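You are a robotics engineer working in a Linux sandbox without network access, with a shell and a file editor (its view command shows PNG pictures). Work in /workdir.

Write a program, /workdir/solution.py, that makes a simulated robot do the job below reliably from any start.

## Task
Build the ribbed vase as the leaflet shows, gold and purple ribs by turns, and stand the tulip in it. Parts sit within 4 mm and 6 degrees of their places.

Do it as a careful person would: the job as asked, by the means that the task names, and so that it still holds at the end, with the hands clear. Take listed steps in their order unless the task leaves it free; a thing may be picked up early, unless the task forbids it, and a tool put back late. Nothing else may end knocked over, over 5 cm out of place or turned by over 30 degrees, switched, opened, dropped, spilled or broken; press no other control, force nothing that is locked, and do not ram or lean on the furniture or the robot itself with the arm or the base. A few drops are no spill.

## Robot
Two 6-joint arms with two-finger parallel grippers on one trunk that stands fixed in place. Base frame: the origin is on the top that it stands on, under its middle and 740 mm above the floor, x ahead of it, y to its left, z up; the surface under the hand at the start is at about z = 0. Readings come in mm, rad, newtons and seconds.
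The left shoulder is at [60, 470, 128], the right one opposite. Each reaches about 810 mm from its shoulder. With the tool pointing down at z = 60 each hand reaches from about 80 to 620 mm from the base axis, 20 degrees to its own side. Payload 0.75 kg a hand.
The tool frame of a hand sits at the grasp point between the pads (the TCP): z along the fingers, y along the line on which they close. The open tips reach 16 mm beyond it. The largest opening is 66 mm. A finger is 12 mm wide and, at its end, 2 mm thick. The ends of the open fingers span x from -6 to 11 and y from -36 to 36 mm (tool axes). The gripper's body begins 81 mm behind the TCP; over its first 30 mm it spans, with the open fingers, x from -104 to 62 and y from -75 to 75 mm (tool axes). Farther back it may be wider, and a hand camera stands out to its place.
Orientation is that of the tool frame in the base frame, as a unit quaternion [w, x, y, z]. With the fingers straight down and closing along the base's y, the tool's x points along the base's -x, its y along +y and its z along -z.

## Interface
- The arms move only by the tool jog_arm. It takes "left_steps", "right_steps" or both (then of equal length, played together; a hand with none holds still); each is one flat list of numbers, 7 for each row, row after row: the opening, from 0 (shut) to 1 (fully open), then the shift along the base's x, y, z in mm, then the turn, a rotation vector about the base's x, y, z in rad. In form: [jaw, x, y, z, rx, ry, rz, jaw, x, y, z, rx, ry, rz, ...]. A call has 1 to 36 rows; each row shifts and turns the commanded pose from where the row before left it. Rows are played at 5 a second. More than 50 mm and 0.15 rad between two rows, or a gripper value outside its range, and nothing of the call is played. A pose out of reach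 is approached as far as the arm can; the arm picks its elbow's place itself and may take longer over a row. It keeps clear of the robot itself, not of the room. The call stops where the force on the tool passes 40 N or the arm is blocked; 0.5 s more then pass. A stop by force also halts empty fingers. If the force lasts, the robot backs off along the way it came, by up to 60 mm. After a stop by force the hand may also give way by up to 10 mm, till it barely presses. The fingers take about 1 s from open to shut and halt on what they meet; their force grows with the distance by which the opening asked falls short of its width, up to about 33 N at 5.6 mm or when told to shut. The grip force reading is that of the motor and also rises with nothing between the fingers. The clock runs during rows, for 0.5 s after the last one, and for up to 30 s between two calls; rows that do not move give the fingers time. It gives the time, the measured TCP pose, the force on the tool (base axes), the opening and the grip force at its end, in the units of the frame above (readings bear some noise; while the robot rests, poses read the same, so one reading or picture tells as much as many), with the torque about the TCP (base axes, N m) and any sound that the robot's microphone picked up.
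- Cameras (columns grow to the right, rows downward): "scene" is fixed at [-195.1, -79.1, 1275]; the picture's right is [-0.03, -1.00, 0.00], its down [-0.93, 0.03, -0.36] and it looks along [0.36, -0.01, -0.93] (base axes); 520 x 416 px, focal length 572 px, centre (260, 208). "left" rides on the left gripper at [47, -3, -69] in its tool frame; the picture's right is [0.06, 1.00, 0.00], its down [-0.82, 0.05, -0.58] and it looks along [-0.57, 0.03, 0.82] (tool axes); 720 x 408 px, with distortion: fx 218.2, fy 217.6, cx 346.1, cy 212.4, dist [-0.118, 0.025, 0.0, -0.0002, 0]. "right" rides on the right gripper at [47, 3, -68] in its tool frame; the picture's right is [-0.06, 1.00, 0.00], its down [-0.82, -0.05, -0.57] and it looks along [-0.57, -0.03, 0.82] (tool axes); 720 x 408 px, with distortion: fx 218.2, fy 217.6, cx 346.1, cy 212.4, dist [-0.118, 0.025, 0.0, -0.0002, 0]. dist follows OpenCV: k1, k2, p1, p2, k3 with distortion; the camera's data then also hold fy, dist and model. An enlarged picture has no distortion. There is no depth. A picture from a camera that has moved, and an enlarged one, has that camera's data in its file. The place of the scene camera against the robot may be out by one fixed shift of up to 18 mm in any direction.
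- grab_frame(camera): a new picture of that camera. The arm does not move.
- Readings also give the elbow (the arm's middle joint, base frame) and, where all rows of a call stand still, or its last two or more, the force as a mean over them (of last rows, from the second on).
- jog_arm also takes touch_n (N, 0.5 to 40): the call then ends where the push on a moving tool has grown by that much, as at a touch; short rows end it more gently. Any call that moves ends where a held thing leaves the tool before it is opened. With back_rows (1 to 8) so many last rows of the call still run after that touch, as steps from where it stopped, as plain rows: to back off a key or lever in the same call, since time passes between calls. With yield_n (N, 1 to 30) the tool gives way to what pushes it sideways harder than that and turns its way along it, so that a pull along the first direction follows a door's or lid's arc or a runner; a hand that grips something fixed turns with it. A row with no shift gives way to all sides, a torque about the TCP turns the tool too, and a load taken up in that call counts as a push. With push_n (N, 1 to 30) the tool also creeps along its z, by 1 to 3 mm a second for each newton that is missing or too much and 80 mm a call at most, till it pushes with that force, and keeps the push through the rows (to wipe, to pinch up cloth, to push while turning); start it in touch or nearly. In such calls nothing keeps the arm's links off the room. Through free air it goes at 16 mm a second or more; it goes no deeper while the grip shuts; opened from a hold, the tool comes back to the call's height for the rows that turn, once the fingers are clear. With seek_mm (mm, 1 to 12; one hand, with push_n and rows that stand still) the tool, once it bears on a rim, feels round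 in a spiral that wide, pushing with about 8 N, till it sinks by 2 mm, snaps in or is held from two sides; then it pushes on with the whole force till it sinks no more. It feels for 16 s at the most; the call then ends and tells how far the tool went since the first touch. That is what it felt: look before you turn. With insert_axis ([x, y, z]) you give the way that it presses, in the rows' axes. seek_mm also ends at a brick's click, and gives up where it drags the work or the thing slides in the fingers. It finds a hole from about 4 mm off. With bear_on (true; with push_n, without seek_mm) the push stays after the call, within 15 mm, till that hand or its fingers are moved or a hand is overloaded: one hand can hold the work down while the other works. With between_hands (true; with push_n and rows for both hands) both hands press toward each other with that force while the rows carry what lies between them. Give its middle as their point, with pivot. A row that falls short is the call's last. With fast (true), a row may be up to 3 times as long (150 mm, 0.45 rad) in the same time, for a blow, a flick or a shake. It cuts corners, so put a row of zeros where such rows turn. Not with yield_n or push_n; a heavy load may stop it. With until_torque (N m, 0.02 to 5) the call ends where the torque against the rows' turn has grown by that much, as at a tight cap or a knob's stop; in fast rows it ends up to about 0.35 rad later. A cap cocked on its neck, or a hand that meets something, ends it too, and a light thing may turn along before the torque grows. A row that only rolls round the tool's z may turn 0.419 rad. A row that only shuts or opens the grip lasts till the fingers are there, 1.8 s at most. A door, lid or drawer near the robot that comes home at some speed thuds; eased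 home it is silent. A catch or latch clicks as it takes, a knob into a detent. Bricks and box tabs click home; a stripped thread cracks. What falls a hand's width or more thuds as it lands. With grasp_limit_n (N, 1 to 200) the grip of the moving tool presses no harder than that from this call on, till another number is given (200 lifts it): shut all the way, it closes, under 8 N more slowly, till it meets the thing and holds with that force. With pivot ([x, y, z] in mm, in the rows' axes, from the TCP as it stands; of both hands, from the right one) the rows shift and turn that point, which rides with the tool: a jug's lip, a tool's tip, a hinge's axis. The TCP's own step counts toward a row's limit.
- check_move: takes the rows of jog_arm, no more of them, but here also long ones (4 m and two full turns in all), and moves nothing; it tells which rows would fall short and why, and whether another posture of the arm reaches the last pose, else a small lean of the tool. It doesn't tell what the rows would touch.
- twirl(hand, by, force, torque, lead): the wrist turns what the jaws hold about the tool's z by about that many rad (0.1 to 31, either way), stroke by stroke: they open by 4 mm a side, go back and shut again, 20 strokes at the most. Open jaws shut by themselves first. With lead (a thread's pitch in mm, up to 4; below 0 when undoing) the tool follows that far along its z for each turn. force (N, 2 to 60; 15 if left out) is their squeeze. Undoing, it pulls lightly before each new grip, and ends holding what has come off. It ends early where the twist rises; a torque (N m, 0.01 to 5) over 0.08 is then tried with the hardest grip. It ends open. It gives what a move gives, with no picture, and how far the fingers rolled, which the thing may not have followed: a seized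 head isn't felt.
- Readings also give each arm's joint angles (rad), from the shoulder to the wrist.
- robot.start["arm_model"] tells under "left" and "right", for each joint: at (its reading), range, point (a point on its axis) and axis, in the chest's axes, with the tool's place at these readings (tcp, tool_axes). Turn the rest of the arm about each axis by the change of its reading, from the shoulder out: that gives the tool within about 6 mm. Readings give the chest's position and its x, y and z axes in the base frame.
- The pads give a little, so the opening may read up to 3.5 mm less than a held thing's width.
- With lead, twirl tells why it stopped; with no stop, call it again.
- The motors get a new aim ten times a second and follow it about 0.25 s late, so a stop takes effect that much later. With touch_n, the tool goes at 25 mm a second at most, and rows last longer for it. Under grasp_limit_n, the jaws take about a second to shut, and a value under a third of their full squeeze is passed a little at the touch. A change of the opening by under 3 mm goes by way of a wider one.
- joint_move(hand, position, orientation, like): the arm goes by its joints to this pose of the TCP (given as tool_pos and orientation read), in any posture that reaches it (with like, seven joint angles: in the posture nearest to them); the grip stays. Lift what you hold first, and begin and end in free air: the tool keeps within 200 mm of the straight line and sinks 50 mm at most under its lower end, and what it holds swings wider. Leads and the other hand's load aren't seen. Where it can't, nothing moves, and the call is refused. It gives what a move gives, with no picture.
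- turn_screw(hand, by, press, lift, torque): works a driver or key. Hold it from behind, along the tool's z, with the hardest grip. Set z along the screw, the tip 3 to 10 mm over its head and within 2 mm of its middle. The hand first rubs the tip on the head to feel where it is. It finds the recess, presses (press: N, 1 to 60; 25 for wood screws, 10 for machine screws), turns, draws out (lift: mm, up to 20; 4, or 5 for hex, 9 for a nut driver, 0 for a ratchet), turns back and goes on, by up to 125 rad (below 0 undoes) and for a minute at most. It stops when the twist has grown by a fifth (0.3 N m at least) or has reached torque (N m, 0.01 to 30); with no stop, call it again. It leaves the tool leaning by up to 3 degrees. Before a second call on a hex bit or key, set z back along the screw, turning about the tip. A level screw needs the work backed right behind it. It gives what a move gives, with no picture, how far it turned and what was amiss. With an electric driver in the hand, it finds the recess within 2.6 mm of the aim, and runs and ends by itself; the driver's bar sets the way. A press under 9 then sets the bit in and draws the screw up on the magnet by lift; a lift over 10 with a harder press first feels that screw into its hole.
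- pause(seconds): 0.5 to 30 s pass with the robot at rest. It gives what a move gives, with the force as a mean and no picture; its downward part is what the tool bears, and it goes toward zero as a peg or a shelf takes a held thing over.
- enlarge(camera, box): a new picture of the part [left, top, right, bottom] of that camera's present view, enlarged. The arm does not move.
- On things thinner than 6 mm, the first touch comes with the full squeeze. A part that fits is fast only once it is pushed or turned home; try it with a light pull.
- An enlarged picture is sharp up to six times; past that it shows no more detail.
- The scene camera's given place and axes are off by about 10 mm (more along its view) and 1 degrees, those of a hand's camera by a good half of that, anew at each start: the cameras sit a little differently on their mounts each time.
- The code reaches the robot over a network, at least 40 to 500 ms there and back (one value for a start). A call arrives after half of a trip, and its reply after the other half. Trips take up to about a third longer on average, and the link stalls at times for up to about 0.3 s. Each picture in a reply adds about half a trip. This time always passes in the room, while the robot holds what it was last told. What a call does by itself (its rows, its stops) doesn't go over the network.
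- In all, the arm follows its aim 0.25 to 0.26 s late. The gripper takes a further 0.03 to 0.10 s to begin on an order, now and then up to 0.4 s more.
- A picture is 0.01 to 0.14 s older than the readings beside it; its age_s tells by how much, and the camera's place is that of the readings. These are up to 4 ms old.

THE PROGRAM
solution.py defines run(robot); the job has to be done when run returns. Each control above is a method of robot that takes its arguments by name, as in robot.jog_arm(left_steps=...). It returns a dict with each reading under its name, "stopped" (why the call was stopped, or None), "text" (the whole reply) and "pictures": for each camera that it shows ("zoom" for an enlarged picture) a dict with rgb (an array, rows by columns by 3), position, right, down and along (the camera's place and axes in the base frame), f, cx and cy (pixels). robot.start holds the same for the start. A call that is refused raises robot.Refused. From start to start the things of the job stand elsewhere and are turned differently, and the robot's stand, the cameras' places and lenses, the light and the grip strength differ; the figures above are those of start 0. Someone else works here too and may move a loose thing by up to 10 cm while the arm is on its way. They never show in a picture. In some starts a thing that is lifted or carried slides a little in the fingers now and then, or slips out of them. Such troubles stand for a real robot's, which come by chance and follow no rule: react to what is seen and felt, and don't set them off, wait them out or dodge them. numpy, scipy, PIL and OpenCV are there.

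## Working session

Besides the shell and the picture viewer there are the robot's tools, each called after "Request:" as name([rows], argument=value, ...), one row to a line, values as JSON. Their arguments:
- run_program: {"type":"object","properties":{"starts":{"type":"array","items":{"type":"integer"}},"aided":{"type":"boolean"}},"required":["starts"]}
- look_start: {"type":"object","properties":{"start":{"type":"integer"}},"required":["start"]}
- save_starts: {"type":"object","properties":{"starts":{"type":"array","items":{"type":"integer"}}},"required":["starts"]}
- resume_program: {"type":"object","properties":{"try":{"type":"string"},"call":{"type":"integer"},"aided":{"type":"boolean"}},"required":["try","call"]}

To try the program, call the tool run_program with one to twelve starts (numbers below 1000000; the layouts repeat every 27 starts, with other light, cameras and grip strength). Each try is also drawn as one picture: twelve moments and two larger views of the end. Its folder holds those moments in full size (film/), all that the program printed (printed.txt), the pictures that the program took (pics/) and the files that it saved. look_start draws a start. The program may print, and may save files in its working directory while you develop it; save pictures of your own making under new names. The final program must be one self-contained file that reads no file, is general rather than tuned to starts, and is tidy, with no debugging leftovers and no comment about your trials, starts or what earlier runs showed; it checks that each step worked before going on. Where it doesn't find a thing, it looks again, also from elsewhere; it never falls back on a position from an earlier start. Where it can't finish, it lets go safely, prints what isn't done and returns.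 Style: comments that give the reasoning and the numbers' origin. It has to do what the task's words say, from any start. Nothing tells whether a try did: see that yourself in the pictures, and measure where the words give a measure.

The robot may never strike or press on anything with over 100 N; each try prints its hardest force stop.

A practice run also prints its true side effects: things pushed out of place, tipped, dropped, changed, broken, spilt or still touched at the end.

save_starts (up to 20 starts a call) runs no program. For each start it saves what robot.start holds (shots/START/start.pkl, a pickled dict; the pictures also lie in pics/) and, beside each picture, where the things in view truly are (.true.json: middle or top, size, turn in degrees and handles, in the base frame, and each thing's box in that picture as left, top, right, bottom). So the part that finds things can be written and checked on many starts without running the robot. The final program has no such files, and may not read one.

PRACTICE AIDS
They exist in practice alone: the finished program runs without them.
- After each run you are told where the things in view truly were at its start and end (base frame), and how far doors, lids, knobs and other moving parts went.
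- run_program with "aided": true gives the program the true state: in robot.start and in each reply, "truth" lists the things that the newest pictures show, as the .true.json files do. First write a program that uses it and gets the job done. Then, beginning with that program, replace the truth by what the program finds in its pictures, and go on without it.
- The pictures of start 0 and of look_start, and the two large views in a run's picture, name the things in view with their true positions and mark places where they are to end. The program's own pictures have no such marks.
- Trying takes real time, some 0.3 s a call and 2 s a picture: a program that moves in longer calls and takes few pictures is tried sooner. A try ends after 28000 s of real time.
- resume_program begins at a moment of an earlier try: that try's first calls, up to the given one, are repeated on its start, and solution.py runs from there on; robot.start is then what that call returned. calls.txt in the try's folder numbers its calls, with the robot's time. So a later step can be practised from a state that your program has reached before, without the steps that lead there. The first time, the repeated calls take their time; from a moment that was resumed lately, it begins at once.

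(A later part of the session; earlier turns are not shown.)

```bash
cd /workdir && cat src/b_arm.py
```

```text
# -------------------------------------------------------------------- arms

MAX_GAP = 66.0


class Arm:
    """One arm: its kinematics, the errors of its readings, and its motion.

    "Read" poses are those of the robot's readings, in the base frame. All others are true
    poses in the board's frame."""

    # The error model and how far each part may be out: the shoulder's place and turn on the
    # board, five joints' zero points, their bending under the hand's weight, the camera's seat.
    SPREAD = vec([300, 300, 2, 0.008, 0.008, 0.1], [0.015, 0.015, 0.05, 0.05, 0.05], [0.002, 0.003, 0.008, 0.008, 0.008],
                 [5, 5, 5], [0.008] * 3)

    # The motors' stiffness in N m per rad, from how the readings of force and pose go together.
    SERVO = vec(43, 125, 135, 10.4, 37, 30)
    # In rad: half of the dead band that friction gives each joint, and its sag for each unit of _weight.
    BAND = vec(0.004, 0.015, 0.008, 0.005, 0.005, 0.002)
    SAG = vec(0, -0.005, -0.003, 0, 0, 0)

    def __init__(self, link, side):
        self.link, self.side = link, side
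        self.sign = 1 if side == "right" else -1
        model = link.state["arm_model"][side]
        points, at = np.array(model["point"]) + link.state["chest position"], model["at"]
        self.shoulder = points[1]
        upper = points[3] - points[1]
        self.lengths = norm(upper), norm(points[5] - points[3]), norm(np.subtract(model["tcp"], model["point"][5]))
        # Joints are counted here by the links' own directions; the upper arm is cranked.
        self.crank = math.atan2(norm(upper[:2]), upper[2]) - at[1]
        self.limits = np.sort([self._joints(r) for r in np.array(model["range"]).T], 0)
        # A nearly straight elbow or wrist makes small moves of the tool into wild ones of the joints.
        self.limits[0, [2, 4]] = 0.3
        self.jaw = 1.0
        self.last_fix = self.teal = None
        self.errors = np.zeros(len(self.SPREAD))
        self.fixes, self.trail, self.snags = [], [], []
        self.mounts = [self.read_pose().inv() @ View(link.state["pictures"][side]).read]
        self.read_mount = self.mounts[0]
        # At the start the arm has sunk to about three quarters of its sag.
        self.command = self.joints() + 0.75 * self._sag(self.joints())
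        self.bias = np.zeros(6)

    # ---- readings

    def reading(self, name):
        return self.link.state[self.side + "_" + name]

    def read_pose(self):
        w, x, y, z = self.reading("orientation")
        return Pose(self.reading("tool_pos"), Rotation.from_quat([x, y, z, w]).as_matrix())

    def _joints(self, r):
        return vec(self.sign * r[0], r[1] + self.crank, r[3] - self.crank, self.sign * r[4], r[5], self.sign * r[6])

    def joints(self, read=None):
        """The joint angles; the pose is read more finely than they are."""
        coarse = self._joints(self.reading("joint angles"))
        fine = self.inverse(read or self.read_pose())
        return coarse if fine is None or abs(fine - coarse).max() > 0.02 else fine

    def pose(self, q=None):
        """The tool's true pose; near the last fix on the grid, that fix mends what the model missed."""
        q = self.joints() if q is None else q
        pose = self.true_pose(q)
        if self.last_fix is not None:
            there, mend = self.last_fix
            pose = pose @ Pose().nudged(mend * math.exp(-(self.travel(q, there) / 200) ** 2))
        return pose

    def gap(self):
        return self.reading("finger_gap")

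    # ---- kinematics

    def chain(self, q):
        """The tool's read pose, and a point on each joint's axis with that axis."""
        base = turn(EZ * q[0])
        fore = base @ turn(EY * (q[1] + q[2]))
        rolled = fore @ turn(EZ * q[3])
        R = rolled @ turn(EY * q[4]) @ turn(EZ * q[5])
        elbow = self.shoulder + base @ vec(math.sin(q[1]), 0, math.cos(q[1])) * self.lengths[0]
        wrist = elbow + fore[:, 2] * self.lengths[1]
        return (Pose(wrist + R[:, 2] * self.lengths[2], R),
                np.array([self.shoulder, self.shoulder, elbow, wrist, wrist, wrist]),
                np.array([EZ, base[:, 1], base[:, 1], fore[:, 2], rolled[:, 1], R[:, 2]]))

    def inverse(self, read):
        """Joint angles for a read pose, with the elbow up and the wrist bent as at the start; or None."""
        l1, l2, l3 = self.lengths
        w = read.p - l3 * read.R[:, 2] - self.shoulder
        cos_bend = (w @ w - l1 * l1 - l2 * l2) / (2 * l1 * l2)
        if abs(cos_bend) >= 1:
            return None
        swing, bend = math.atan2(w[1], w[0]), math.acos(cos_bend)
        lean = math.atan2(norm(w[:2]), w[2]) - math.atan2(l2 * math.sin(bend), l1 + l2 * cos_bend)
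        M = (turn(EZ * swing) @ turn(EY * (lean + bend))).T @ read.R
        roll, pitch = math.atan2(M[1, 2], M[0, 2]), math.acos(min(max(M[2, 2], -1), 1))
        return np.array([swing, lean, bend, roll, pitch, math.atan2(M[2, 1], -M[2, 0])])

    def _weight(self, q):
        """The pull of the hand's weight on each joint, as a lever in units of 100 mm."""
        tool, points, axes = self.chain(q)
        lever = tool((-15, 0, -110)) - points
        return (axes[:, 1] * lever[:, 0] - axes[:, 0] * lever[:, 1]) / 100

    def joint_errors(self, q, errors):
        return vec(0, errors[6:11] + errors[11:16] * self._weight(q)[1:])

    def base(self, errors=None):
        errors = self.errors if errors is None else errors
        return Pose(self.shoulder).nudged(errors[:6]) @ Pose(-self.shoulder)

    def mount(self, errors=None):
        return self.read_mount.nudged((self.errors if errors is None else errors)[16:])

    def true_pose(self, q, errors=None):
        errors = self.errors if errors is None else errors
        return self.base(errors) @ self.chain(q + self.joint_errors(q, errors))[0]

    def solve(self, pose, margin=0.1):
        """The joint readings at which the tool truly has this pose; None if out of reach."""
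        q = self.inverse(self.base().inv() @ pose)
        if q is None:
            return None
        q = q - self.joint_errors(q, self.errors)
        return q if np.all((q > self.limits[0] + margin) & (q < self.limits[1] - margin)) else None

    def awkwardness(self, q):
        """Straight elbows and wrists move the tool less finely; near a stop there is no travel left for corrections.

        An elbow bent by under 0.55 rad has less than 15 mm of reach to spare."""
        slack = np.minimum(q - self.limits[0], self.limits[1] - q)
        return (5 * max(0, 0.7 - q[2]) + 40 * max(0, 0.55 - q[2]) + 4 * max(0, 0.7 - q[4]) + 0.4 * abs(q[3])
                + 2 * max(0, abs(q[5]) - 2.6) + 100 * np.maximum(0, 0.14 - slack).sum())

    # ---- calibration

    def learn(self, q, camera, covariance):
        """Refit the error model with one more true pose of the camera."""
        # The model itself holds to about 0.2 mm and 0.03 degrees.
        root = np.linalg.cholesky(np.linalg.inv(covariance + np.diag([0.2 ** 2] * 3 + [0.0005 ** 2] * 3))).T
        # The first fix tells where the mat lies. Once the model is good to 2 mm, a wider miss
        # means that the mat has slid, as it can under a push, and the older fixes slide along.
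        guess = self.true_pose(q) @ self.mount()
        x, y, yaw = np.linalg.lstsq(root[:, [0, 1, 5]], root @ guess.to(camera), rcond=None)[0]
        share = ramp(norm((x, y, 200 * yaw)), 2.5, 3.5) * (len(self.fixes) > 8) if self.fixes else 1
        self.slide(guess.nudged(share * vec(x, y, 0, 0, 0, yaw)) @ guess.inv())
        self.fixes.append((q, self._weight(q), camera, root))
        self.refit()

    def slide(self, move):
        """Move the arm against the mat, and all its fixes with it."""
        self.errors[:6] = Pose(self.shoulder).to(move @ self.base() @ Pose(self.shoulder))
        self.fixes = [(q, weight, move @ camera, root) for q, weight, camera, root in self.fixes]

    def refit(self):
        for _ in range(3):
            e = self.errors
            H, g = np.diag(self.SPREAD ** -2), -e * self.SPREAD ** -2
            base, mount = self.base(), self.mount()
            for q, weight, camera, root in self.fixes:
                tool, points, axes = self.chain(q + vec(0, e[6:11] + e[11:16] * weight[1:]))
                tool, points, axes = base @ tool, base(points), axes @ base.R.T
                seen = tool @ mount
                by_base = np.hstack([np.cross(np.eye(3), seen.p - points[0]), np.eye(3)]).T
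                by_joint = np.hstack([np.cross(axes, seen.p - points), axes])[1:].T
                J = root @ np.hstack([np.eye(6)[:, :3], by_base, by_joint, by_joint * weight[1:], np.kron(np.eye(2), tool.R)])
                miss = root @ seen.to(camera)
                trust = 1 / math.sqrt(1 + miss @ miss / 12)
                H, g = H + trust * J.T @ J, g + trust * J.T @ miss
            self.errors = e + np.linalg.solve(H, g)

    def look(self, box=None, cells=0):
        """Take a picture. Its pose comes from the mat's grid if that shows, else from the model."""
        if box is None:
            view = View(self.link.call("grab_frame", camera=self.side)["pictures"][self.side])
        else:
            view = View(self.link.call("enlarge", camera=self.side, box=box)["pictures"]["zoom"])
        return self.place_view(view, cells)

    def place_view(self, view, cells=0):
        if len(self.mounts) < 7:
            self.mounts.append(self.read_pose().inv() @ view.read)
            self.read_mount = self.mounts[0].nudged(np.mean([self.mounts[0].to(m) for m in self.mounts], 0))
        q = self.joints(view.read @ self.read_mount.inv())
        guess = self.true_pose(q) @ self.mount()
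        fix = locate_camera(view, guess, cells)
        view.fixed = fix is not None and (cells > 0 or norm((fix[0].p - guess.p) * [1, 1, 0.6]) < 7)
        if view.fixed:
            self.learn(q, *fix)
            # Where the grid says little, as along the line of sight, the model fills in.
            guess, loose = self.true_pose(q) @ self.mount(), np.diag([0.5 ** 2] * 3 + [0.002 ** 2] * 3)
            seen = guess.nudged(loose @ np.linalg.solve(loose + fix[1], guess.to(fix[0])))
            self.last_fix = q, Pose().to(self.true_pose(q).inv() @ seen @ self.mount().inv())
        view.tool, view.teal = self.pose(q), self.teal
        view.pose = view.tool @ self.mount()
        return view

    # ---- motion

    def _sag(self, q):
        """How far the command must lie above the joints to carry the arm's weight."""
        return self.SAG * self._weight(q)

    def anchor(self):
        """Find the command again after a stop has changed it: the motors' torques tell the lag."""
        q = self.joints()
        _, points, axes = self.chain(q)
        lever = (points[3] - points) / 1000
        torques = -(axes * (self.reading("torque") + np.cross(lever, self.reading("wrist_force")))).sum(1)
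        self.command = q + self._sag(q) + torques / self.SERVO
        self.bias = np.zeros(6)

    def rows_along(self, path):
        """A row for each set of joint angles, led by what each joint's friction takes.

        The last rows let the arm come to rest and then take the lead off, or it would creep on."""
        q, commands = self.joints(), []
        for ahead in path:
            # A joint with little way to go is led by less than it needs to slide. It creeps
            # then, which is slow, but hardly feels the noise of the motors' aims.
            way = (ahead - q) * min(len(path), 4)
            lead = self.BAND * (0.65 * np.tanh(way / 0.0015) + 0.3 * np.tanh(way / 0.008))
            commands.append(ahead + self._sag(ahead) + self.bias + lead)
            q = ahead
        commands += [commands[-1]] * 3 + [commands[-1] - lead]
        poses = [self.chain(c)[0] for c in [self.command] + commands]
        self.command = commands[-1]
        return [vec(self.jaw, a.to(b)) for a, b in zip(poses, poses[1:])]

    def follow(self, path, free=True):
        return self.link.follow({self: path}, free)

    def set_jaw(self, gap, **options):
        self.jaw = float(np.clip(gap / MAX_GAP, 0, 1))
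        self.link.call("jog_arm", **{self.side + "_steps": [self.jaw, 0, 0, 0, 0, 0, 0] * 2}, **options)

    def sweep(self, corners, speed=32.0):
        """Joint angles, row by row, through these corners; slow at the end, still at each corner."""
        q, path = self.joints(), []
        for corner in corners:
            count = math.ceil(max(self.travel(q, corner) / speed, abs(corner - q)[1:].sum() / 0.2, 1))
            probe = [self.chain(q + t * (corner - q))[0] for t in np.linspace(0, 1, count + 1)]
            count = math.ceil(count * max(1, *(norm(a.to(b)[3:]) / 0.1 for a, b in zip(probe, probe[1:]))))
            steps = np.cumsum(vec(0.4, np.ones(count), 0.5, 0.2))
            path += [q + t * (corner - q) for t in steps / steps[-1]]
            q = corner
        return path

    @staticmethod
    def travel(q0, q1):
        """About how far the hand moves between two postures, from each joint's lever in mm."""
        return np.linalg.norm((q1 - q0) * vec(520, 480, 400, 260, 260, 110), axis=-1)

    def toward(self, q, goal, point=np.zeros(3)):
        """Joint angles near q for a tool pose, of which this point (tool axes) matters most."""
        for _ in range(4):
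            tool, points, axes = self.chain(q + self.joint_errors(q, self.errors))
            base, here = self.base(), self.pose(q)
            J = np.hstack([np.cross(axes, tool(point) - points) @ base.R.T, 60 * axes @ base.R.T]).T
            miss = vec(goal(point) - here(point), 60 * here.to(goal)[3:])
            q = q + np.linalg.solve(J.T @ J + 10 * np.eye(6), J.T @ miss)
        return q

    def glide(self, goal, speed=10.0, free=True):
        """Take the tool straight to a pose near by; speed is in mm a row."""
        q, here = self.joints(), self.pose()
        step = here.to(goal)
        count = max(1, math.ceil(max(norm(step[:3]), 200 * norm(step[3:])) / speed))
        shares = np.cumsum(vec(np.ones(count), [0.4] * (speed > 4 and count > 1)))
        path = []
        for share in shares / shares[-1]:
            q = self.toward(q, here.nudged(share * step))
            path.append(q)
        return self.follow(path, free)

    def settle(self, goal, point=np.zeros(3), within=0.5, tries=5):
        """Bring a point of the tool to its place in that pose; gives what is still missing."""
        for _ in range(tries):
            if norm((goal(point) - self.pose()(point)) * [1, 1, 0.4]) < within:
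                break
            self.glide(goal, 4)
        return goal(point) - self.pose()(point)


class Link:
    """The robot, with its newest readings."""

    def __init__(self, robot):
        self.robot = robot
        self.state = dict(robot.start)

    def call(self, name, **arguments):
        try:
            reply = getattr(self.robot, name)(**arguments)
        except self.robot.Refused as refusal:
            raise Trouble(f"{name} was refused: {refusal}") from refusal
        self.state.update(reply)
        return reply

    def follow(self, paths, free=True):
        """Move arms along their joint paths together; gives why they were cut short, or None.

        `free` says that they touch nothing, so that what they miss tells of their friction."""
        rows = {arm: arm.rows_along(path) for arm, path in paths.items()}
        count = max(map(len, rows.values()))
        rows = {arm: r + [vec(arm.jaw, np.zeros(6))] * (count - len(r)) for arm, r in rows.items()}
        # Long moves are split so that the last call has the rows that matter.
        for end in range(count % 36 or 36, count + 1, 36):
            reply = self.call("jog_arm", **{arm.side + "_steps": np.ravel(r[max(end - 36, 0):end]).tolist()
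                                            for arm, r in rows.items()})
            stopped = reply["stopped"] or ("out of reach" if "out of reach" in reply["text"] else None)
            if stopped:
                for arm in paths:
                    arm.anchor()
                return stopped
        if free:
            for arm, path in paths.items():
                arm.bias += 0.45 * np.clip(path[-1] - arm.joints(), -0.01, 0.01)
        return None
```

```bash
cd /workdir && cat src/c_world.py
```

```text
# ------------------------------------------------------------------ shapes

FAR = 40.0  # Gaps wider than this are all alike to the planner.


class Shape:
    """A solid made of convex pieces, each given by its corners."""

    def __init__(self, *pieces):
        self.pieces, planes, points = [], [], []
        for piece in pieces:
            hull = ConvexHull(piece)
            self.pieces.append(hull.points[hull.vertices])
            planes.append(np.unique(np.round(hull.equations, 4), axis=0))
            creased = abs(hull.equations[hull.neighbors, :3] - hull.equations[:, None, :3]).max(2) > 0.01
            for face, k in zip(*np.nonzero(creased & (hull.neighbors > np.arange(len(creased))[:, None]))):
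                a, b = hull.points[np.delete(hull.simplices[face], k)]
                points.append(np.linspace(a, b, int(norm(b - a) / 9) + 2))
        self.planes, self.starts = np.vstack(planes), np.cumsum([0] + [len(p) for p in planes[:-1]])
        self.corners, self.points = np.vstack(self.pieces), np.unique(np.round(np.vstack(points), 1), axis=0)
        self.low, self.high = self.corners.min(0), self.corners.max(0)
        self.centre, self.radius = (self.low + self.high) / 2, norm(self.high - self.low) / 2

    def distance(self, points):
        """The least distance of these points from the solid; below zero inside it."""
        points = points[np.all((points > self.low - FAR) & (points < self.high + FAR), 1)]
        heights = points @ self.planes[:, :3].T + self.planes[:, 3]
        return np.maximum.reduceat(heights, self.starts, 1).min(initial=FAR)

    def covers(self, eye, points, grown=0.0, reach=1.0):
        """Which lines from the eye meet the solid within `reach` times the way to their points."""
        rate = (points - eye) @ self.planes[:, :3].T
        at = (grown - self.planes @ vec(eye, 1)) / np.where(abs(rate) < 1e-9, 1e-9, rate)
        enter = np.maximum.reduceat(np.where(rate <= -1e-9, at, 0), self.starts, 1)
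        leave = np.minimum.reduceat(np.where(rate > -1e-9, at, reach), self.starts, 1)
        # A piece round the eye is the camera's own housing.
        return np.any((enter > 0) & (enter < np.minimum(leave, reach)), 1)


def box(xs, ys, zs):
    return np.array(list(itertools.product(xs, ys, zs)), float)


def plate(outline, half):
    return np.array([(x, y, z) for x, z in outline for y in (-half, half)], float)


def lathe(profile, sides=16, facets=None):
    """Corners of a turned piece, set a little out so that its mean radius is the given one."""
    grow = 1 + (math.pi / sides) ** 2 / 3
    return np.array([grow * r * heading(360 * k / sides) + z * EZ for r, z in profile for k in facets or range(sides)])


@functools.cache
def hand_shape(gap):
    """Fingers, rail, camera, drive block and motor in tool axes, as the other hand's camera measures them."""
    sections = (((-1, 9), (0, 2), 15.5), ((-8, 12), (0, 8), 0), ((-17, 17), (2.5, 20), -20),
                ((-25, 25), (4, 26), -35), ((-28, 28), (6, 27), -50), ((-24, 24), (7, 27), -80))
    finger = np.vstack([box(xs, ys, [z]) for xs, ys, z in sections]) + EY * gap / 2
    return Shape(finger, finger * [1, -1, 1], box((-25, 19), (-75, 75), (-98, -80)),
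                 box((19, 64), (-20, 20), (-100, -66)), box((-110, -25), (-25, 25), (-138, -93)),
                 box((-40, 25), (-28, 28), (-215, -98)))


FOREARM = Shape(box((-35, 35), (-35, 35), (-300, 15)))


class Thing:
    def __init__(self, shape, pose=Pose()):
        self.shape, self.pose = shape, pose

    def middle(self):
        return self.pose(self.shape.centre)

    def gap_to(self, others):
        """The clearance from the nearest of these: own edges against their faces, their corners against own."""
        least = FAR
        for other in others:
            seen = other.pose.inv() @ self.pose
            centre = seen(self.shape.centre)
            if norm(centre - np.clip(centre, other.shape.low, other.shape.high)) < self.shape.radius + least:
                least = min(least, other.shape.distance(seen(self.shape.points)),
                            self.shape.distance(seen.inv()(other.shape.corners)))
        return least


def hidden(eye, points, things, grown=1.5):
    covered = np.zeros(len(points), bool)
    for thing in things:
        back = thing.pose.inv()
        covered |= thing.shape.covers(back(eye), back(points), grown)
    return covered


# --------------------------------------------------------------- the parts

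# `tool` is the tool's pose in the part's frame; the gaps are those to come in with, of the part
# itself and to let go with; `cost` ranks the grasps by how surely they put the part in.
Grasp = namedtuple("Grasp", "tool opening width release cost")

# `face` is what of the shape has the colour; `tip` goes in first; `spins` leave the part looking
# the same; `lying` are the ways it rests on a level surface; `play` is how far its middle may
# be measured off its place, along its own x and y.
Kind = namedtuple("Kind", "colour shape face tip spins lying grasps play", defaults=[(4, 4)])


def pinches(spots, tilts, gaps, backs=((0, 0),), frame=np.eye(3)):
    """Grasps at spots on a part; the fingers close along the frame's y, tilt about it and stop
    short of the spot by a back. Each spot, tilt and back comes with its cost."""
    return [Grasp(Pose(spot, frame @ about(EY, tilt) @ DOWN @ about(EZ, flip)) @ Pose(-back * EZ), *gaps, a + b + c)
            for spot, a in spots for tilt, b in tilts for back, c in backs for flip in (0, 180)]


def make_kinds():
    """The kit's parts, measured in enlarged pictures against the mat's grid; z is up in the vase."""
    one, round_ = [Pose()], [Pose(R=about(EZ, a)) for a in range(0, 360, 15)]

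    # A rib's origin is over the middle of its tab, with x toward its belly.
    body = plate([(-22.6, 0), (13.9, 0), (22.1, 12), (28.8, 26), (32, 39), (32.6, 51), (30.9, 63), (26.4, 76),
                  (18.8, 88), (8.4, 99), (-5.6, 112), (-22.6, 112)], 2.5)
    horn = plate([(-22.6, 111), (-14.2, 111), (-14.2, 123), (-17.8, 131), (-22, 131)], 2.5)
    tab = plate([(-11, 1), (11, 1), (11, -12), (9.5, -15), (-9.5, -15), (-11, -12)], 2.5)
    # Held low and right over the tab, a push on the tab does not turn it in the fingers.
    gaps = 26, 5.5, 17
    grasps = pinches([((x, 0, h), abs(x) / 4 + (h - 60) / 12) for x in (0, 6) for h in (60, 70, 80, 90)],
                     [(t, abs(t) / 25) for t in range(-45, 46, 15)], gaps)
    # Grasps at its ends leave the middle free for the other hand.
    grasps += pinches([((-14, 0, 102), 10)], [(-75, 0), (-55, 0), (-35, 0)], gaps)
    grasps += pinches([((6, 0, 28), 6), ((16, 0, 28), 9)], [(55, 0), (65, 0), (75, 0)], gaps)
    grasps += pinches([((-12, 0, 28), 9)], [(-55, 0), (-65, 0), (-75, 0)], gaps)
    # One that lies flat can only be taken across its width, with the fingertips: at its widest, or else nearer an end.
    for side, (spot, cost, gaps) in itertools.product((90, -90), (
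            ((5, 0, 48), 16, (66, 55, 66)), ((0, 0, -7), 24, (36, 22, 34)), ((2.4, 0, 80), 32, (64, 49, 62)))):
        grasps += pinches([(spot, cost)], [(55, 0), (90, 0), (125, 0)], gaps, [(9, 1), (12, 0)], about(EZ, side))
    flat = [Pose((0, 0, 3), about(EX, a)) for a in (90, -90)]
    # Leaning inward by 2.5 mm it would bar the tube's way; sideways the slot lets it lean by 2 mm at most.
    rib = Kind(None, Shape(body, horn, tab), Shape(body, horn), -15 * EZ, one, flat, grasps, (2.5, 5))

    # In the vase only 11 mm of the tube stand out over the ribs, so the fingertips take its very end.
    shape, gaps = Shape(lathe([(12, 0), (12, 158)])), (46, 24, 34)
    grasps = pinches([((0, 0, 150), 0), ((0, 0, 152), 1.5)], [(30, 1), (45, 0), (60, 0), (75, 0.5)], gaps, [(4, 0), (7, 0.5)])
    grasps += pinches([((0, 0, 80), 8)], [(90, 0)], gaps, [(4, 0)])
    tube = Kind("teal", shape, shape, 0 * EZ, round_, [Pose((0, 0, 12), about(EX, 90))], grasps)

    # The fingertips reach 15.5 beyond the TCP and have to stay above the collar's lower face.
    shape = Shape(*(lathe(box((23.5, 29.5), (0, 13), [0])[:, :2], 24, (k, k + 1)) for k in range(24)))
    grasps = pinches([((0, 0, 17.5), 0), ((0, 0, 19.5), 2)], [(0, 0), (20, 1.5)], (66, 59, 66))
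    collar = Kind("yellow", shape, shape, 0 * EZ, round_, one, grasps)

    # Where the stem lies flat on the mat, the fingertips can pass its middle by no more than its radius.
    shape = Shape(lathe([(4, 0), (4, 180)], 8), lathe([(5, 178.5), (14, 187), (17, 198), (15, 209), (8, 222)], 12))
    grasps = pinches([((0, 0, h), (164 - h) / 16) for h in (164, 150, 136, 115, 90, 65)], [(70, 0.5), (90, 0)],
                     (26, 8, 22), [(1, 0), (5, 1), (8, 2), (10.5, 4)])
    tulip = Kind("tulip", shape, shape, 0 * EZ, round_, [Pose((0, 0, 4), about(EX, 86.3))], grasps, (12, 12))
    return rib._replace(colour="gold"), rib._replace(colour="purple"), tube, collar, tulip


GOLD, PURPLE, TUBE, COLLAR, TULIP = make_kinds()

# A place for a part: its pose there, the heights over it at which the part enters something
# narrow, the offset from which it sets out, and the heights from which it may be let go.
Seat = namedtuple("Seat", "name pose entries gate drops", defaults=[(0,)])


class Part(Thing):
    """`seat` is what it stands in, `last_seat` what it was last in or over; `doubt` calls for a new look."""

    def __init__(self, name, kind, seat=None):
        super().__init__(kind.shape, seat and seat.pose)
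        self.name, self.kind, self.seat, self.last_seat = name, kind, seat, seat
        self.doubt, self.last_seen = seat is None, np.zeros(3)

    def offset(self, seat):
        """How far its middle lies beside its place in a seat, in units of its play, and above it; and its lean in degrees."""
        off = seat.pose.inv() @ self.pose
        miss = off(self.shape.centre) - self.shape.centre
        return norm(miss[:2] / self.kind.play), miss[2], math.degrees(math.acos(min(off.R[2, 2], 1)))


def rack_seat(y, yaw):
    return Seat(f"rack {y}", Pose((-30, y, 26), about(EZ, yaw)), [15], vec(0, 0, 32))


RACK_PLACES = (135, 190, 245, -135, -190, -245)
SLOT_RADIUS = 36.2
SLOT_ANGLES = range(30, 360, 60)
HOLDER = Seat("holder", Pose((100, 150, BOARD_Z)), [30], vec(0, 0, 48))
FLOOR = [Thing(Shape(box((-500, 700), (-800, 800), (-20, 0)))), Thing(Shape(box(BOARD_BOX[:2], BOARD_BOX[2:], (0, BOARD_Z))))]
FIXTURES = [Thing(Shape(piece)) for piece in (
    box((-52, -8), (122, 258), (0, 26)), box((-52, -8), (-258, -122), (0, 26)),  # racks
    box((79, 121), (129, 171), (0, 38)), box((82, 118), (-158, -122), (0, 43)))]  # the tube's and the tulip's holders
FIXTURES.append(Thing(Shape(*(box((64, 76), (-15, 15), (0, 22)) @ about(EZ, a) for a in (45, 135, 225, 315)))))
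FOOT = Shape(lathe([(FOOT_R, -22), (FOOT_R, 0)], 32))
FOOT_HOLES = Shape(lathe([(12.4, -0.1), (12.4, 0)], 24),
                   *(box((24.95, 47.45), (-2.75, 2.75), (-0.1, 0)) @ about(EZ, a).T for a in SLOT_ANGLES))
# The leaflet leans back by 30 degrees from its lower edge; it is taken to be wider than the board.
LEAFLET = Shape(plate([(0, 0), (195, 0), (155, 268)], 380))
# The camera's pole and the arms' stands in the base frame; their feet are 30 mm too large, as the robot itself shuns them by so much.
STANDS = Shape(lathe([(82, 0), (82, 35), (55, 55)]), lathe([(30, 0), (30, 1000)], 8),
               *(lathe([(138, 0), (138, 45), (100, 105)], 12) + (60, y, 0) for y in (470, -470)))


# ------------------------------------------------------------------- paths

def backed(tool, by):
    return tool @ Pose(-by * EZ)


def limb(arm, q, gap):
    """An arm's hand and forearm at these joint angles."""
    tool, points, axes = arm.chain(q + arm.joint_errors(q, arm.errors))
    fore = Pose(points[3], np.column_stack([np.cross(axes[2], axes[3]), axes[2], axes[3]]))
    return [Thing(hand_shape(round(gap)), arm.base() @ tool), Thing(FOREARM, arm.base() @ fore)]


def route(arm, goal, clearance, margin=14.0):
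    """Corners of a short joint path to the goal that keeps its distance from everything; or None.

    Random postures round the direct way are joined up, and only those legs are checked that
    the shortest way through them would use."""
    start, rng = arm.joints(), np.random.default_rng(0)
    nodes, ends = [start, goal], [(q, clearance(q) - 1.5) for q in (start, goal)]

    def spare(q):
        # Next to a tight start or goal, less than the margin has to do.
        return clearance(q) - min(margin, *(gap + 0.15 * arm.travel(q, end) for end, gap in ends))

    @functools.cache
    def is_free(i, j):
        length, done = arm.travel(nodes[i], nodes[j]), 3.0
        while done < length:
            room = spare(nodes[i] + (nodes[j] - nodes[i]) * done / length)
            if room < 0:
                return False
            done += max(4.0, 0.7 * room)
        return True

    blocked = set()
    for scatter in (0, 0.6, 1.0, 1.5, 0):
        while True:
            cost = arm.travel(np.array(nodes)[:, None], np.array(nodes)) + 30
            for i, j in blocked:
                cost[i, j] = cost[j, i] = 0
            before = dijkstra(cost, indices=1, return_predecessors=True)[1]
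            if before[0] < 0:
                break
            way = [0]
            while way[-1] != 1:
                way.append(int(before[way[-1]]))
            bad = next((leg for leg in zip(way, way[1:]) if not is_free(*sorted(leg))), None)
            if bad is None:
                arm.trail += [nodes[i] for i in way[:-1]]
                return [nodes[i] for i in way[1:]]
            blocked.add(bad)
        if scatter:
            tools = [arm.true_pose(start + np.clip(rng.uniform(-0.4, 1.4), 0, 1) * (goal - start)).nudged(
                scatter * vec(rng.normal(0, 45, 2), rng.uniform(-20, 130), rng.normal(0, 0.1, 3))) for _ in range(25)]
        else:
            # Mostly it does to back off and rise at both ends, leaning toward the shoulder where reach runs out.
            tools = [backed(tool, back).shifted(unit(arm.base()(arm.shoulder) - tool.p)[:2] * inward, rise)
                     for tool in (arm.true_pose(q) for q in (start, (start + goal) / 2, goal))
                     for back, rise, inward in ((0, 50, 0), (0, 110, 0), (0, 150, 0), (0, 110, 60), (0, 160, 110),
                                                (30, 20, 0), (30, 140, 0))]
        # The way it came is a way out, too.
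        nodes += [q for q in [*map(arm.solve, tools), *arm.trail[-8:] * (scatter == 0.6)] if q is not None and spare(q) > 0]
    return route(arm, goal, clearance, 8.0) if margin > 8 else None
```

```bash
cd /workdir && cat src/d_see.py
```

```text
# ------------------------------------------------------------------ seeing

def likeness(view, colour):
    """How much each pixel has a part's colour, from 0 to 1.

    Colours are taken against the mat's in the same camera, which cancels its cast and brightness."""
    g = view.log_colours(0.8) - view.teal
    red, blue, light = g[..., 0] - g[..., 1], g[..., 2] - g[..., 1], g[..., 1]
    if colour == "purple":
        return ramp(red, 0.35, 0.6) * ramp(blue, 0.05, 0.3)
    if colour == "gold":
        return ramp(red, 0.3, 0.5) * ramp(blue, -0.42, -0.68) * ramp(light, 0.6, 0.3)
    if colour == "yellow":
        return ramp(red, 0.25, 0.42) * ramp(blue, -0.32, -0.58)
    if colour == "teal":
        # The tube is a little greener than the mat; its lit rim is far paler.
        return ramp(red, 0.33, 0.17) * np.maximum(ramp(blue, -0.035, -0.085) * ramp(light, -1.6, -1.1), ramp(light, 0.55, 0.75))
    if colour == "tulip":
        return np.maximum(ramp(red, 0.3, 0.1) * ramp(blue, -0.14, -0.32), ramp(red, 0.75, 1.0) * ramp(blue, -0.3, -0.12))
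    if colour == "marble":
        return ramp(red, 0.12, 0.25) * ramp(blue, -0.36, -0.24) * ramp(light, -0.7, -0.3)
    if colour == "paper":
        return ramp(blue, -0.2, -0.06) * ramp(light, 0.2, 0.5)
    return ramp(light, np.percentile(light, 90) - 0.1, np.percentile(light, 90) - 0.5)


def filled(like, size):
    """A likeness without its holes of under `size` pixels across: the ribs are set with bits of mirror."""
    _, labels, stats, _ = cv2.connectedComponentsWithStats((like < 0.4).astype(np.uint8), connectivity=4)
    small = stats[:, 2:4].max(1) < size
    small[0] = False
    return np.maximum(like, ndi.binary_dilation(small[labels]))


def outline(shape, eye, spacing=3.0):
    """Points on a shape's outline as seen from the eye, each with the direction out of it."""
    ahead = unit(shape.centre - eye)
    across = np.linalg.svd(ahead[None])[2][1:]
    points, outward = [], []
    for piece in shape.pieces:
        flat = (piece - eye) @ across.T / np.maximum((piece - eye) @ ahead, 1)[:, None]
        ring = piece[cv2.convexHull(1000 * flat.astype(np.float32), returnPoints=False)[:, 0]]
        edges = np.roll(ring, -1, 0) - ring
        normals = unit(np.cross(edges, ring - eye))
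        normals *= np.sign(((ring - piece.mean(0)) * normals).sum(1))[:, None]
        counts = np.round(np.linalg.norm(np.cross(edges, ahead), axis=1) / spacing + 0.2).astype(int)
        shares = np.hstack([(np.arange(n) + 0.5) / max(n, 1) for n in counts])
        points.append(np.repeat(ring, counts, 0) + np.repeat(edges, counts, 0) * shares[:, None])
        outward.append(np.repeat(normals, counts, 0))
    points, outward = np.vstack(points), np.vstack(outward)
    keep = ~shape.covers(eye, points + 0.8 * outward, reach=9.0)
    return points[keep], outward[keep]


def edges_near(view, like, pose, shape, reach):
    """The visible points of an outline, and for each how far out the picture's edge lies and how clear it is."""
    points, outward = outline(shape, pose.inv()(view.pose.p))
    points, outward = pose(points), outward @ pose.R.T
    keep = view.shows(view.pixels(points), 5) & ~hidden(view.pose.p, points, view.blockers)
    keep &= (points - view.pose.p) @ view.pose.R[:, 2] > 0.35 * np.linalg.norm(points - view.pose.p, axis=1)
    points, outward = points[keep], outward[keep]
    pixel = norm(pose(shape.centre) - view.pose.p) / view.f[0]
    step = max(0.5 * pixel, reach / 30)
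    width = max(2, round(max(1.5, 2 * pixel) / step))
    offsets = step * np.arange(-(n := round(reach / step) + width + 1), n + 1)
    sums = np.cumsum(sample(like, view.pixels(points[:, None] + offsets[:, None] * outward[:, None])), 1) / width
    drop = 2 * sums[:, width:-width] - sums[:, :-2 * width] - sums[:, 2 * width:]
    offsets = offsets[width:-width] + step / 2
    best = np.argmax((drop - 0.25 * (offsets / reach) ** 2)[:, 1:-1], 1) + 1
    left, top, right = (drop[np.arange(len(best)), best + k] for k in (-1, 0, 1))
    shift = np.clip(0.5 * (right - left) / np.maximum(2 * top - left - right, 1e-6), -1, 1)
    miss = offsets[best] + step * shift
    if reach < 3:
        # Blur lets a bright ground eat into a colour; the true edge is where the light itself is half way.
        steps = np.linspace(-3.5, 3.5, 15) * pixel
        light = sample(view.rgb.astype(np.float32), view.pixels(points[:, None] + (miss[:, None] + steps)[..., None] * outward[:, None])) ** 2.2
        contrast = light[:, :2].mean(1) - (ground := light[:, -2:].mean(1))
        inside = np.clip(np.einsum("nkc,nc->nk", light - ground[:, None], contrast) / ((contrast ** 2).sum(1, keepdims=True) + 1e-9), 0, 1)
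        miss = miss + np.clip((inside.mean(1) - 0.5) * 15 * (steps[1] - steps[0]), -2 * pixel, 2 * pixel)
    return points, outward, miss, ramp(top, 0.15, 0.5), pixel


def fit(views, colour, shape, guess, spread, pivot=None):
    """The pose at which a shape's outline lies on the edges of its colour, and the share of it that does.

    `spread` says how far the guess may be out, in mm along and degrees about the axes of the
    `pivot` frame; without one, those of the board at the shape's middle."""
    spread = vec(spread[:3], np.radians(spread[3:]))
    frame = start = pivot or Pose(guess(shape.centre))
    offset, axes = start.inv() @ guess, np.kron(np.eye(2), start.R)
    prior = axes @ np.diag(spread ** -2) @ axes.T
    likes = [likeness(view, colour) for view in views]
    if colour in ("gold", "purple"):
        likes = [filled(like, 16 * view.f[0] / norm(start.p - view.pose.p)) for view, like in zip(views, likes)]
    wide = min(2 * norm(spread[:3]) + norm(spread[3:]) * shape.radius, 14.0)
    for reach in np.maximum(wide * vec(1, 1, 0.7, 0.5, 0.3, 0.2, 0.1, 0), 2.0):
        found = [edges_near(view, like, frame @ offset, shape, reach) for view, like in zip(views, likes)]
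        points, outward, miss, clear = (np.concatenate([f[k] for f in found]) for k in range(4))
        pixel = np.concatenate([np.full(len(f[0]), f[4]) for f in found])
        J = np.hstack([outward, np.cross(points - frame.p, outward)])
        step, drift = np.zeros(6), start.to(frame)
        for width in reach * vec(1, 0.5, 0.25):
            # Neighbouring points share their errors, so each counts as three times less sure than it is.
            Jw = J.T * clear / (9 * (0.06 + 0.1 * pixel ** 2)) / (1 + ((miss - J @ step) / (width + 0.5 * pixel)) ** 2) ** 2
            step = np.linalg.solve(Jw @ J + prior, Jw @ miss - prior @ drift)
        frame = frame.nudged(step)
    agree = (clear > 0.5) & (abs(miss - J @ step) < 0.8 + pixel)
    return frame @ offset, agree.sum() / max(len(agree), 40)


def lying_guesses(view, kind):
    """Poses on the table at which the part's shadow from above best matches its colour, best first."""
    cell, span = 2.0, np.arange(-260.0, 261.0, 2.0)
    ground = np.stack(np.meshgrid(span, span, indexing="ij"), -1)
    ground = np.concatenate([ground + view.pose.p[:2], np.full_like(ground[..., :1], 14.0)], -1)
    uv = view.pixels(ground)
    like = sample(likeness(view, kind.colour), uv) * view.shows(uv)
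    like[unit(ground - view.pose.p) @ view.pose.R[:, 2] < 0.4] = 0
    rows, cols = np.nonzero(like > 0.1)
    known = hidden(view.pose.p, ground[rows, cols], view.blockers, 2.0)
    like[rows[known], cols[known]] = 0
    half, guesses = int(kind.shape.radius / cell) + 6, []
    for lying, yaw in itertools.product(kind.lying, [0] if kind is COLLAR else range(0, 360, 6)):
        pose = Pose(R=about(EZ, yaw)) @ lying
        pose = pose.shifted(-pose(kind.shape.centre)[:2], 0)
        mask = np.zeros((2 * half + 1, 2 * half + 1), np.float32)
        for piece in kind.face.pieces:
            cv2.fillConvexPoly(mask, cv2.convexHull(np.round(pose(piece)[:, 1::-1] / cell + half).astype(np.int32)), 1)
        rim = cv2.dilate(mask, np.ones((9, 9))) - cv2.dilate(mask, np.ones((3, 3)))
        score = cv2.filter2D(like.astype(np.float32), -1, mask / mask.sum() - rim / rim.sum(), borderType=cv2.BORDER_CONSTANT)
        spot = ground[np.unravel_index(np.argmax(score), score.shape)]
        on_mat = BOARD_BOX[0] < spot[0] < BOARD_BOX[1] and BOARD_BOX[2] < spot[1] < BOARD_BOX[3]
        guesses.append((score.max(), pose.shifted(spot[:2], BOARD_Z if on_mat else 2)))
    return [pose for score, pose in sorted(guesses, key=lambda g: -g[0])[:3] if score > 0.25]


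def mouth_is_at_bottom(view, pose):
    """Whether a fallen tube lies end for end to this pose: at its mouth, the bore and the rim differ in shade."""
    light, ring = view.log_colours(1.0).mean(2), np.array([heading(a) for a in range(0, 360, 20)])
    for end, outward in ((158 * EZ, 1), (0 * EZ, -1)):
        if outward * pose.R[:, 2] @ unit(view.pose.p - pose(end)) > 0.4:
            bore, rim = (np.median(sample(light, view.pixels(pose(end + r * ring)))) for r in (3.5, 10.4))
            return (abs(bore - rim) > 0.08) == (outward < 0)
    return False


def leaflet_pose(views):
    """Where the leaflet's lower edge runs: the line beyond the mat at which wood turns to paper."""
    xs, ys, slopes = np.arange(160.0, 260.0), np.arange(-100.0, 81.0, 6.0), np.radians(np.arange(-4.0, 4.1))
    ground = np.stack(np.broadcast_arrays(xs[:, None] - slopes[:, None, None] * ys, ys, 0.0), -1)
    paper = np.zeros(ground.shape[:2])
    for view in views:
        uv = view.pixels(ground)
        ahead = unit(ground - view.pose.p) @ view.pose.R[:, 2] > 0.4
        paper += (sample(likeness(view, "paper"), uv) * (view.shows(uv) & ahead).all(1, keepdims=True)).mean(2)
    rise = paper[:, 6:] - paper[:, :-6]
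    k, i = np.unravel_index(np.argmax(rise), rise.shape)
    # Unseen, it is taken to stand as near as it can: at the mat's edge.
    return Pose((xs[i + 3], 0, 0), turn(EZ * slopes[k])) if rise.max() > 0.5 else Pose((BOARD_BOX[1], 0, 0))
```

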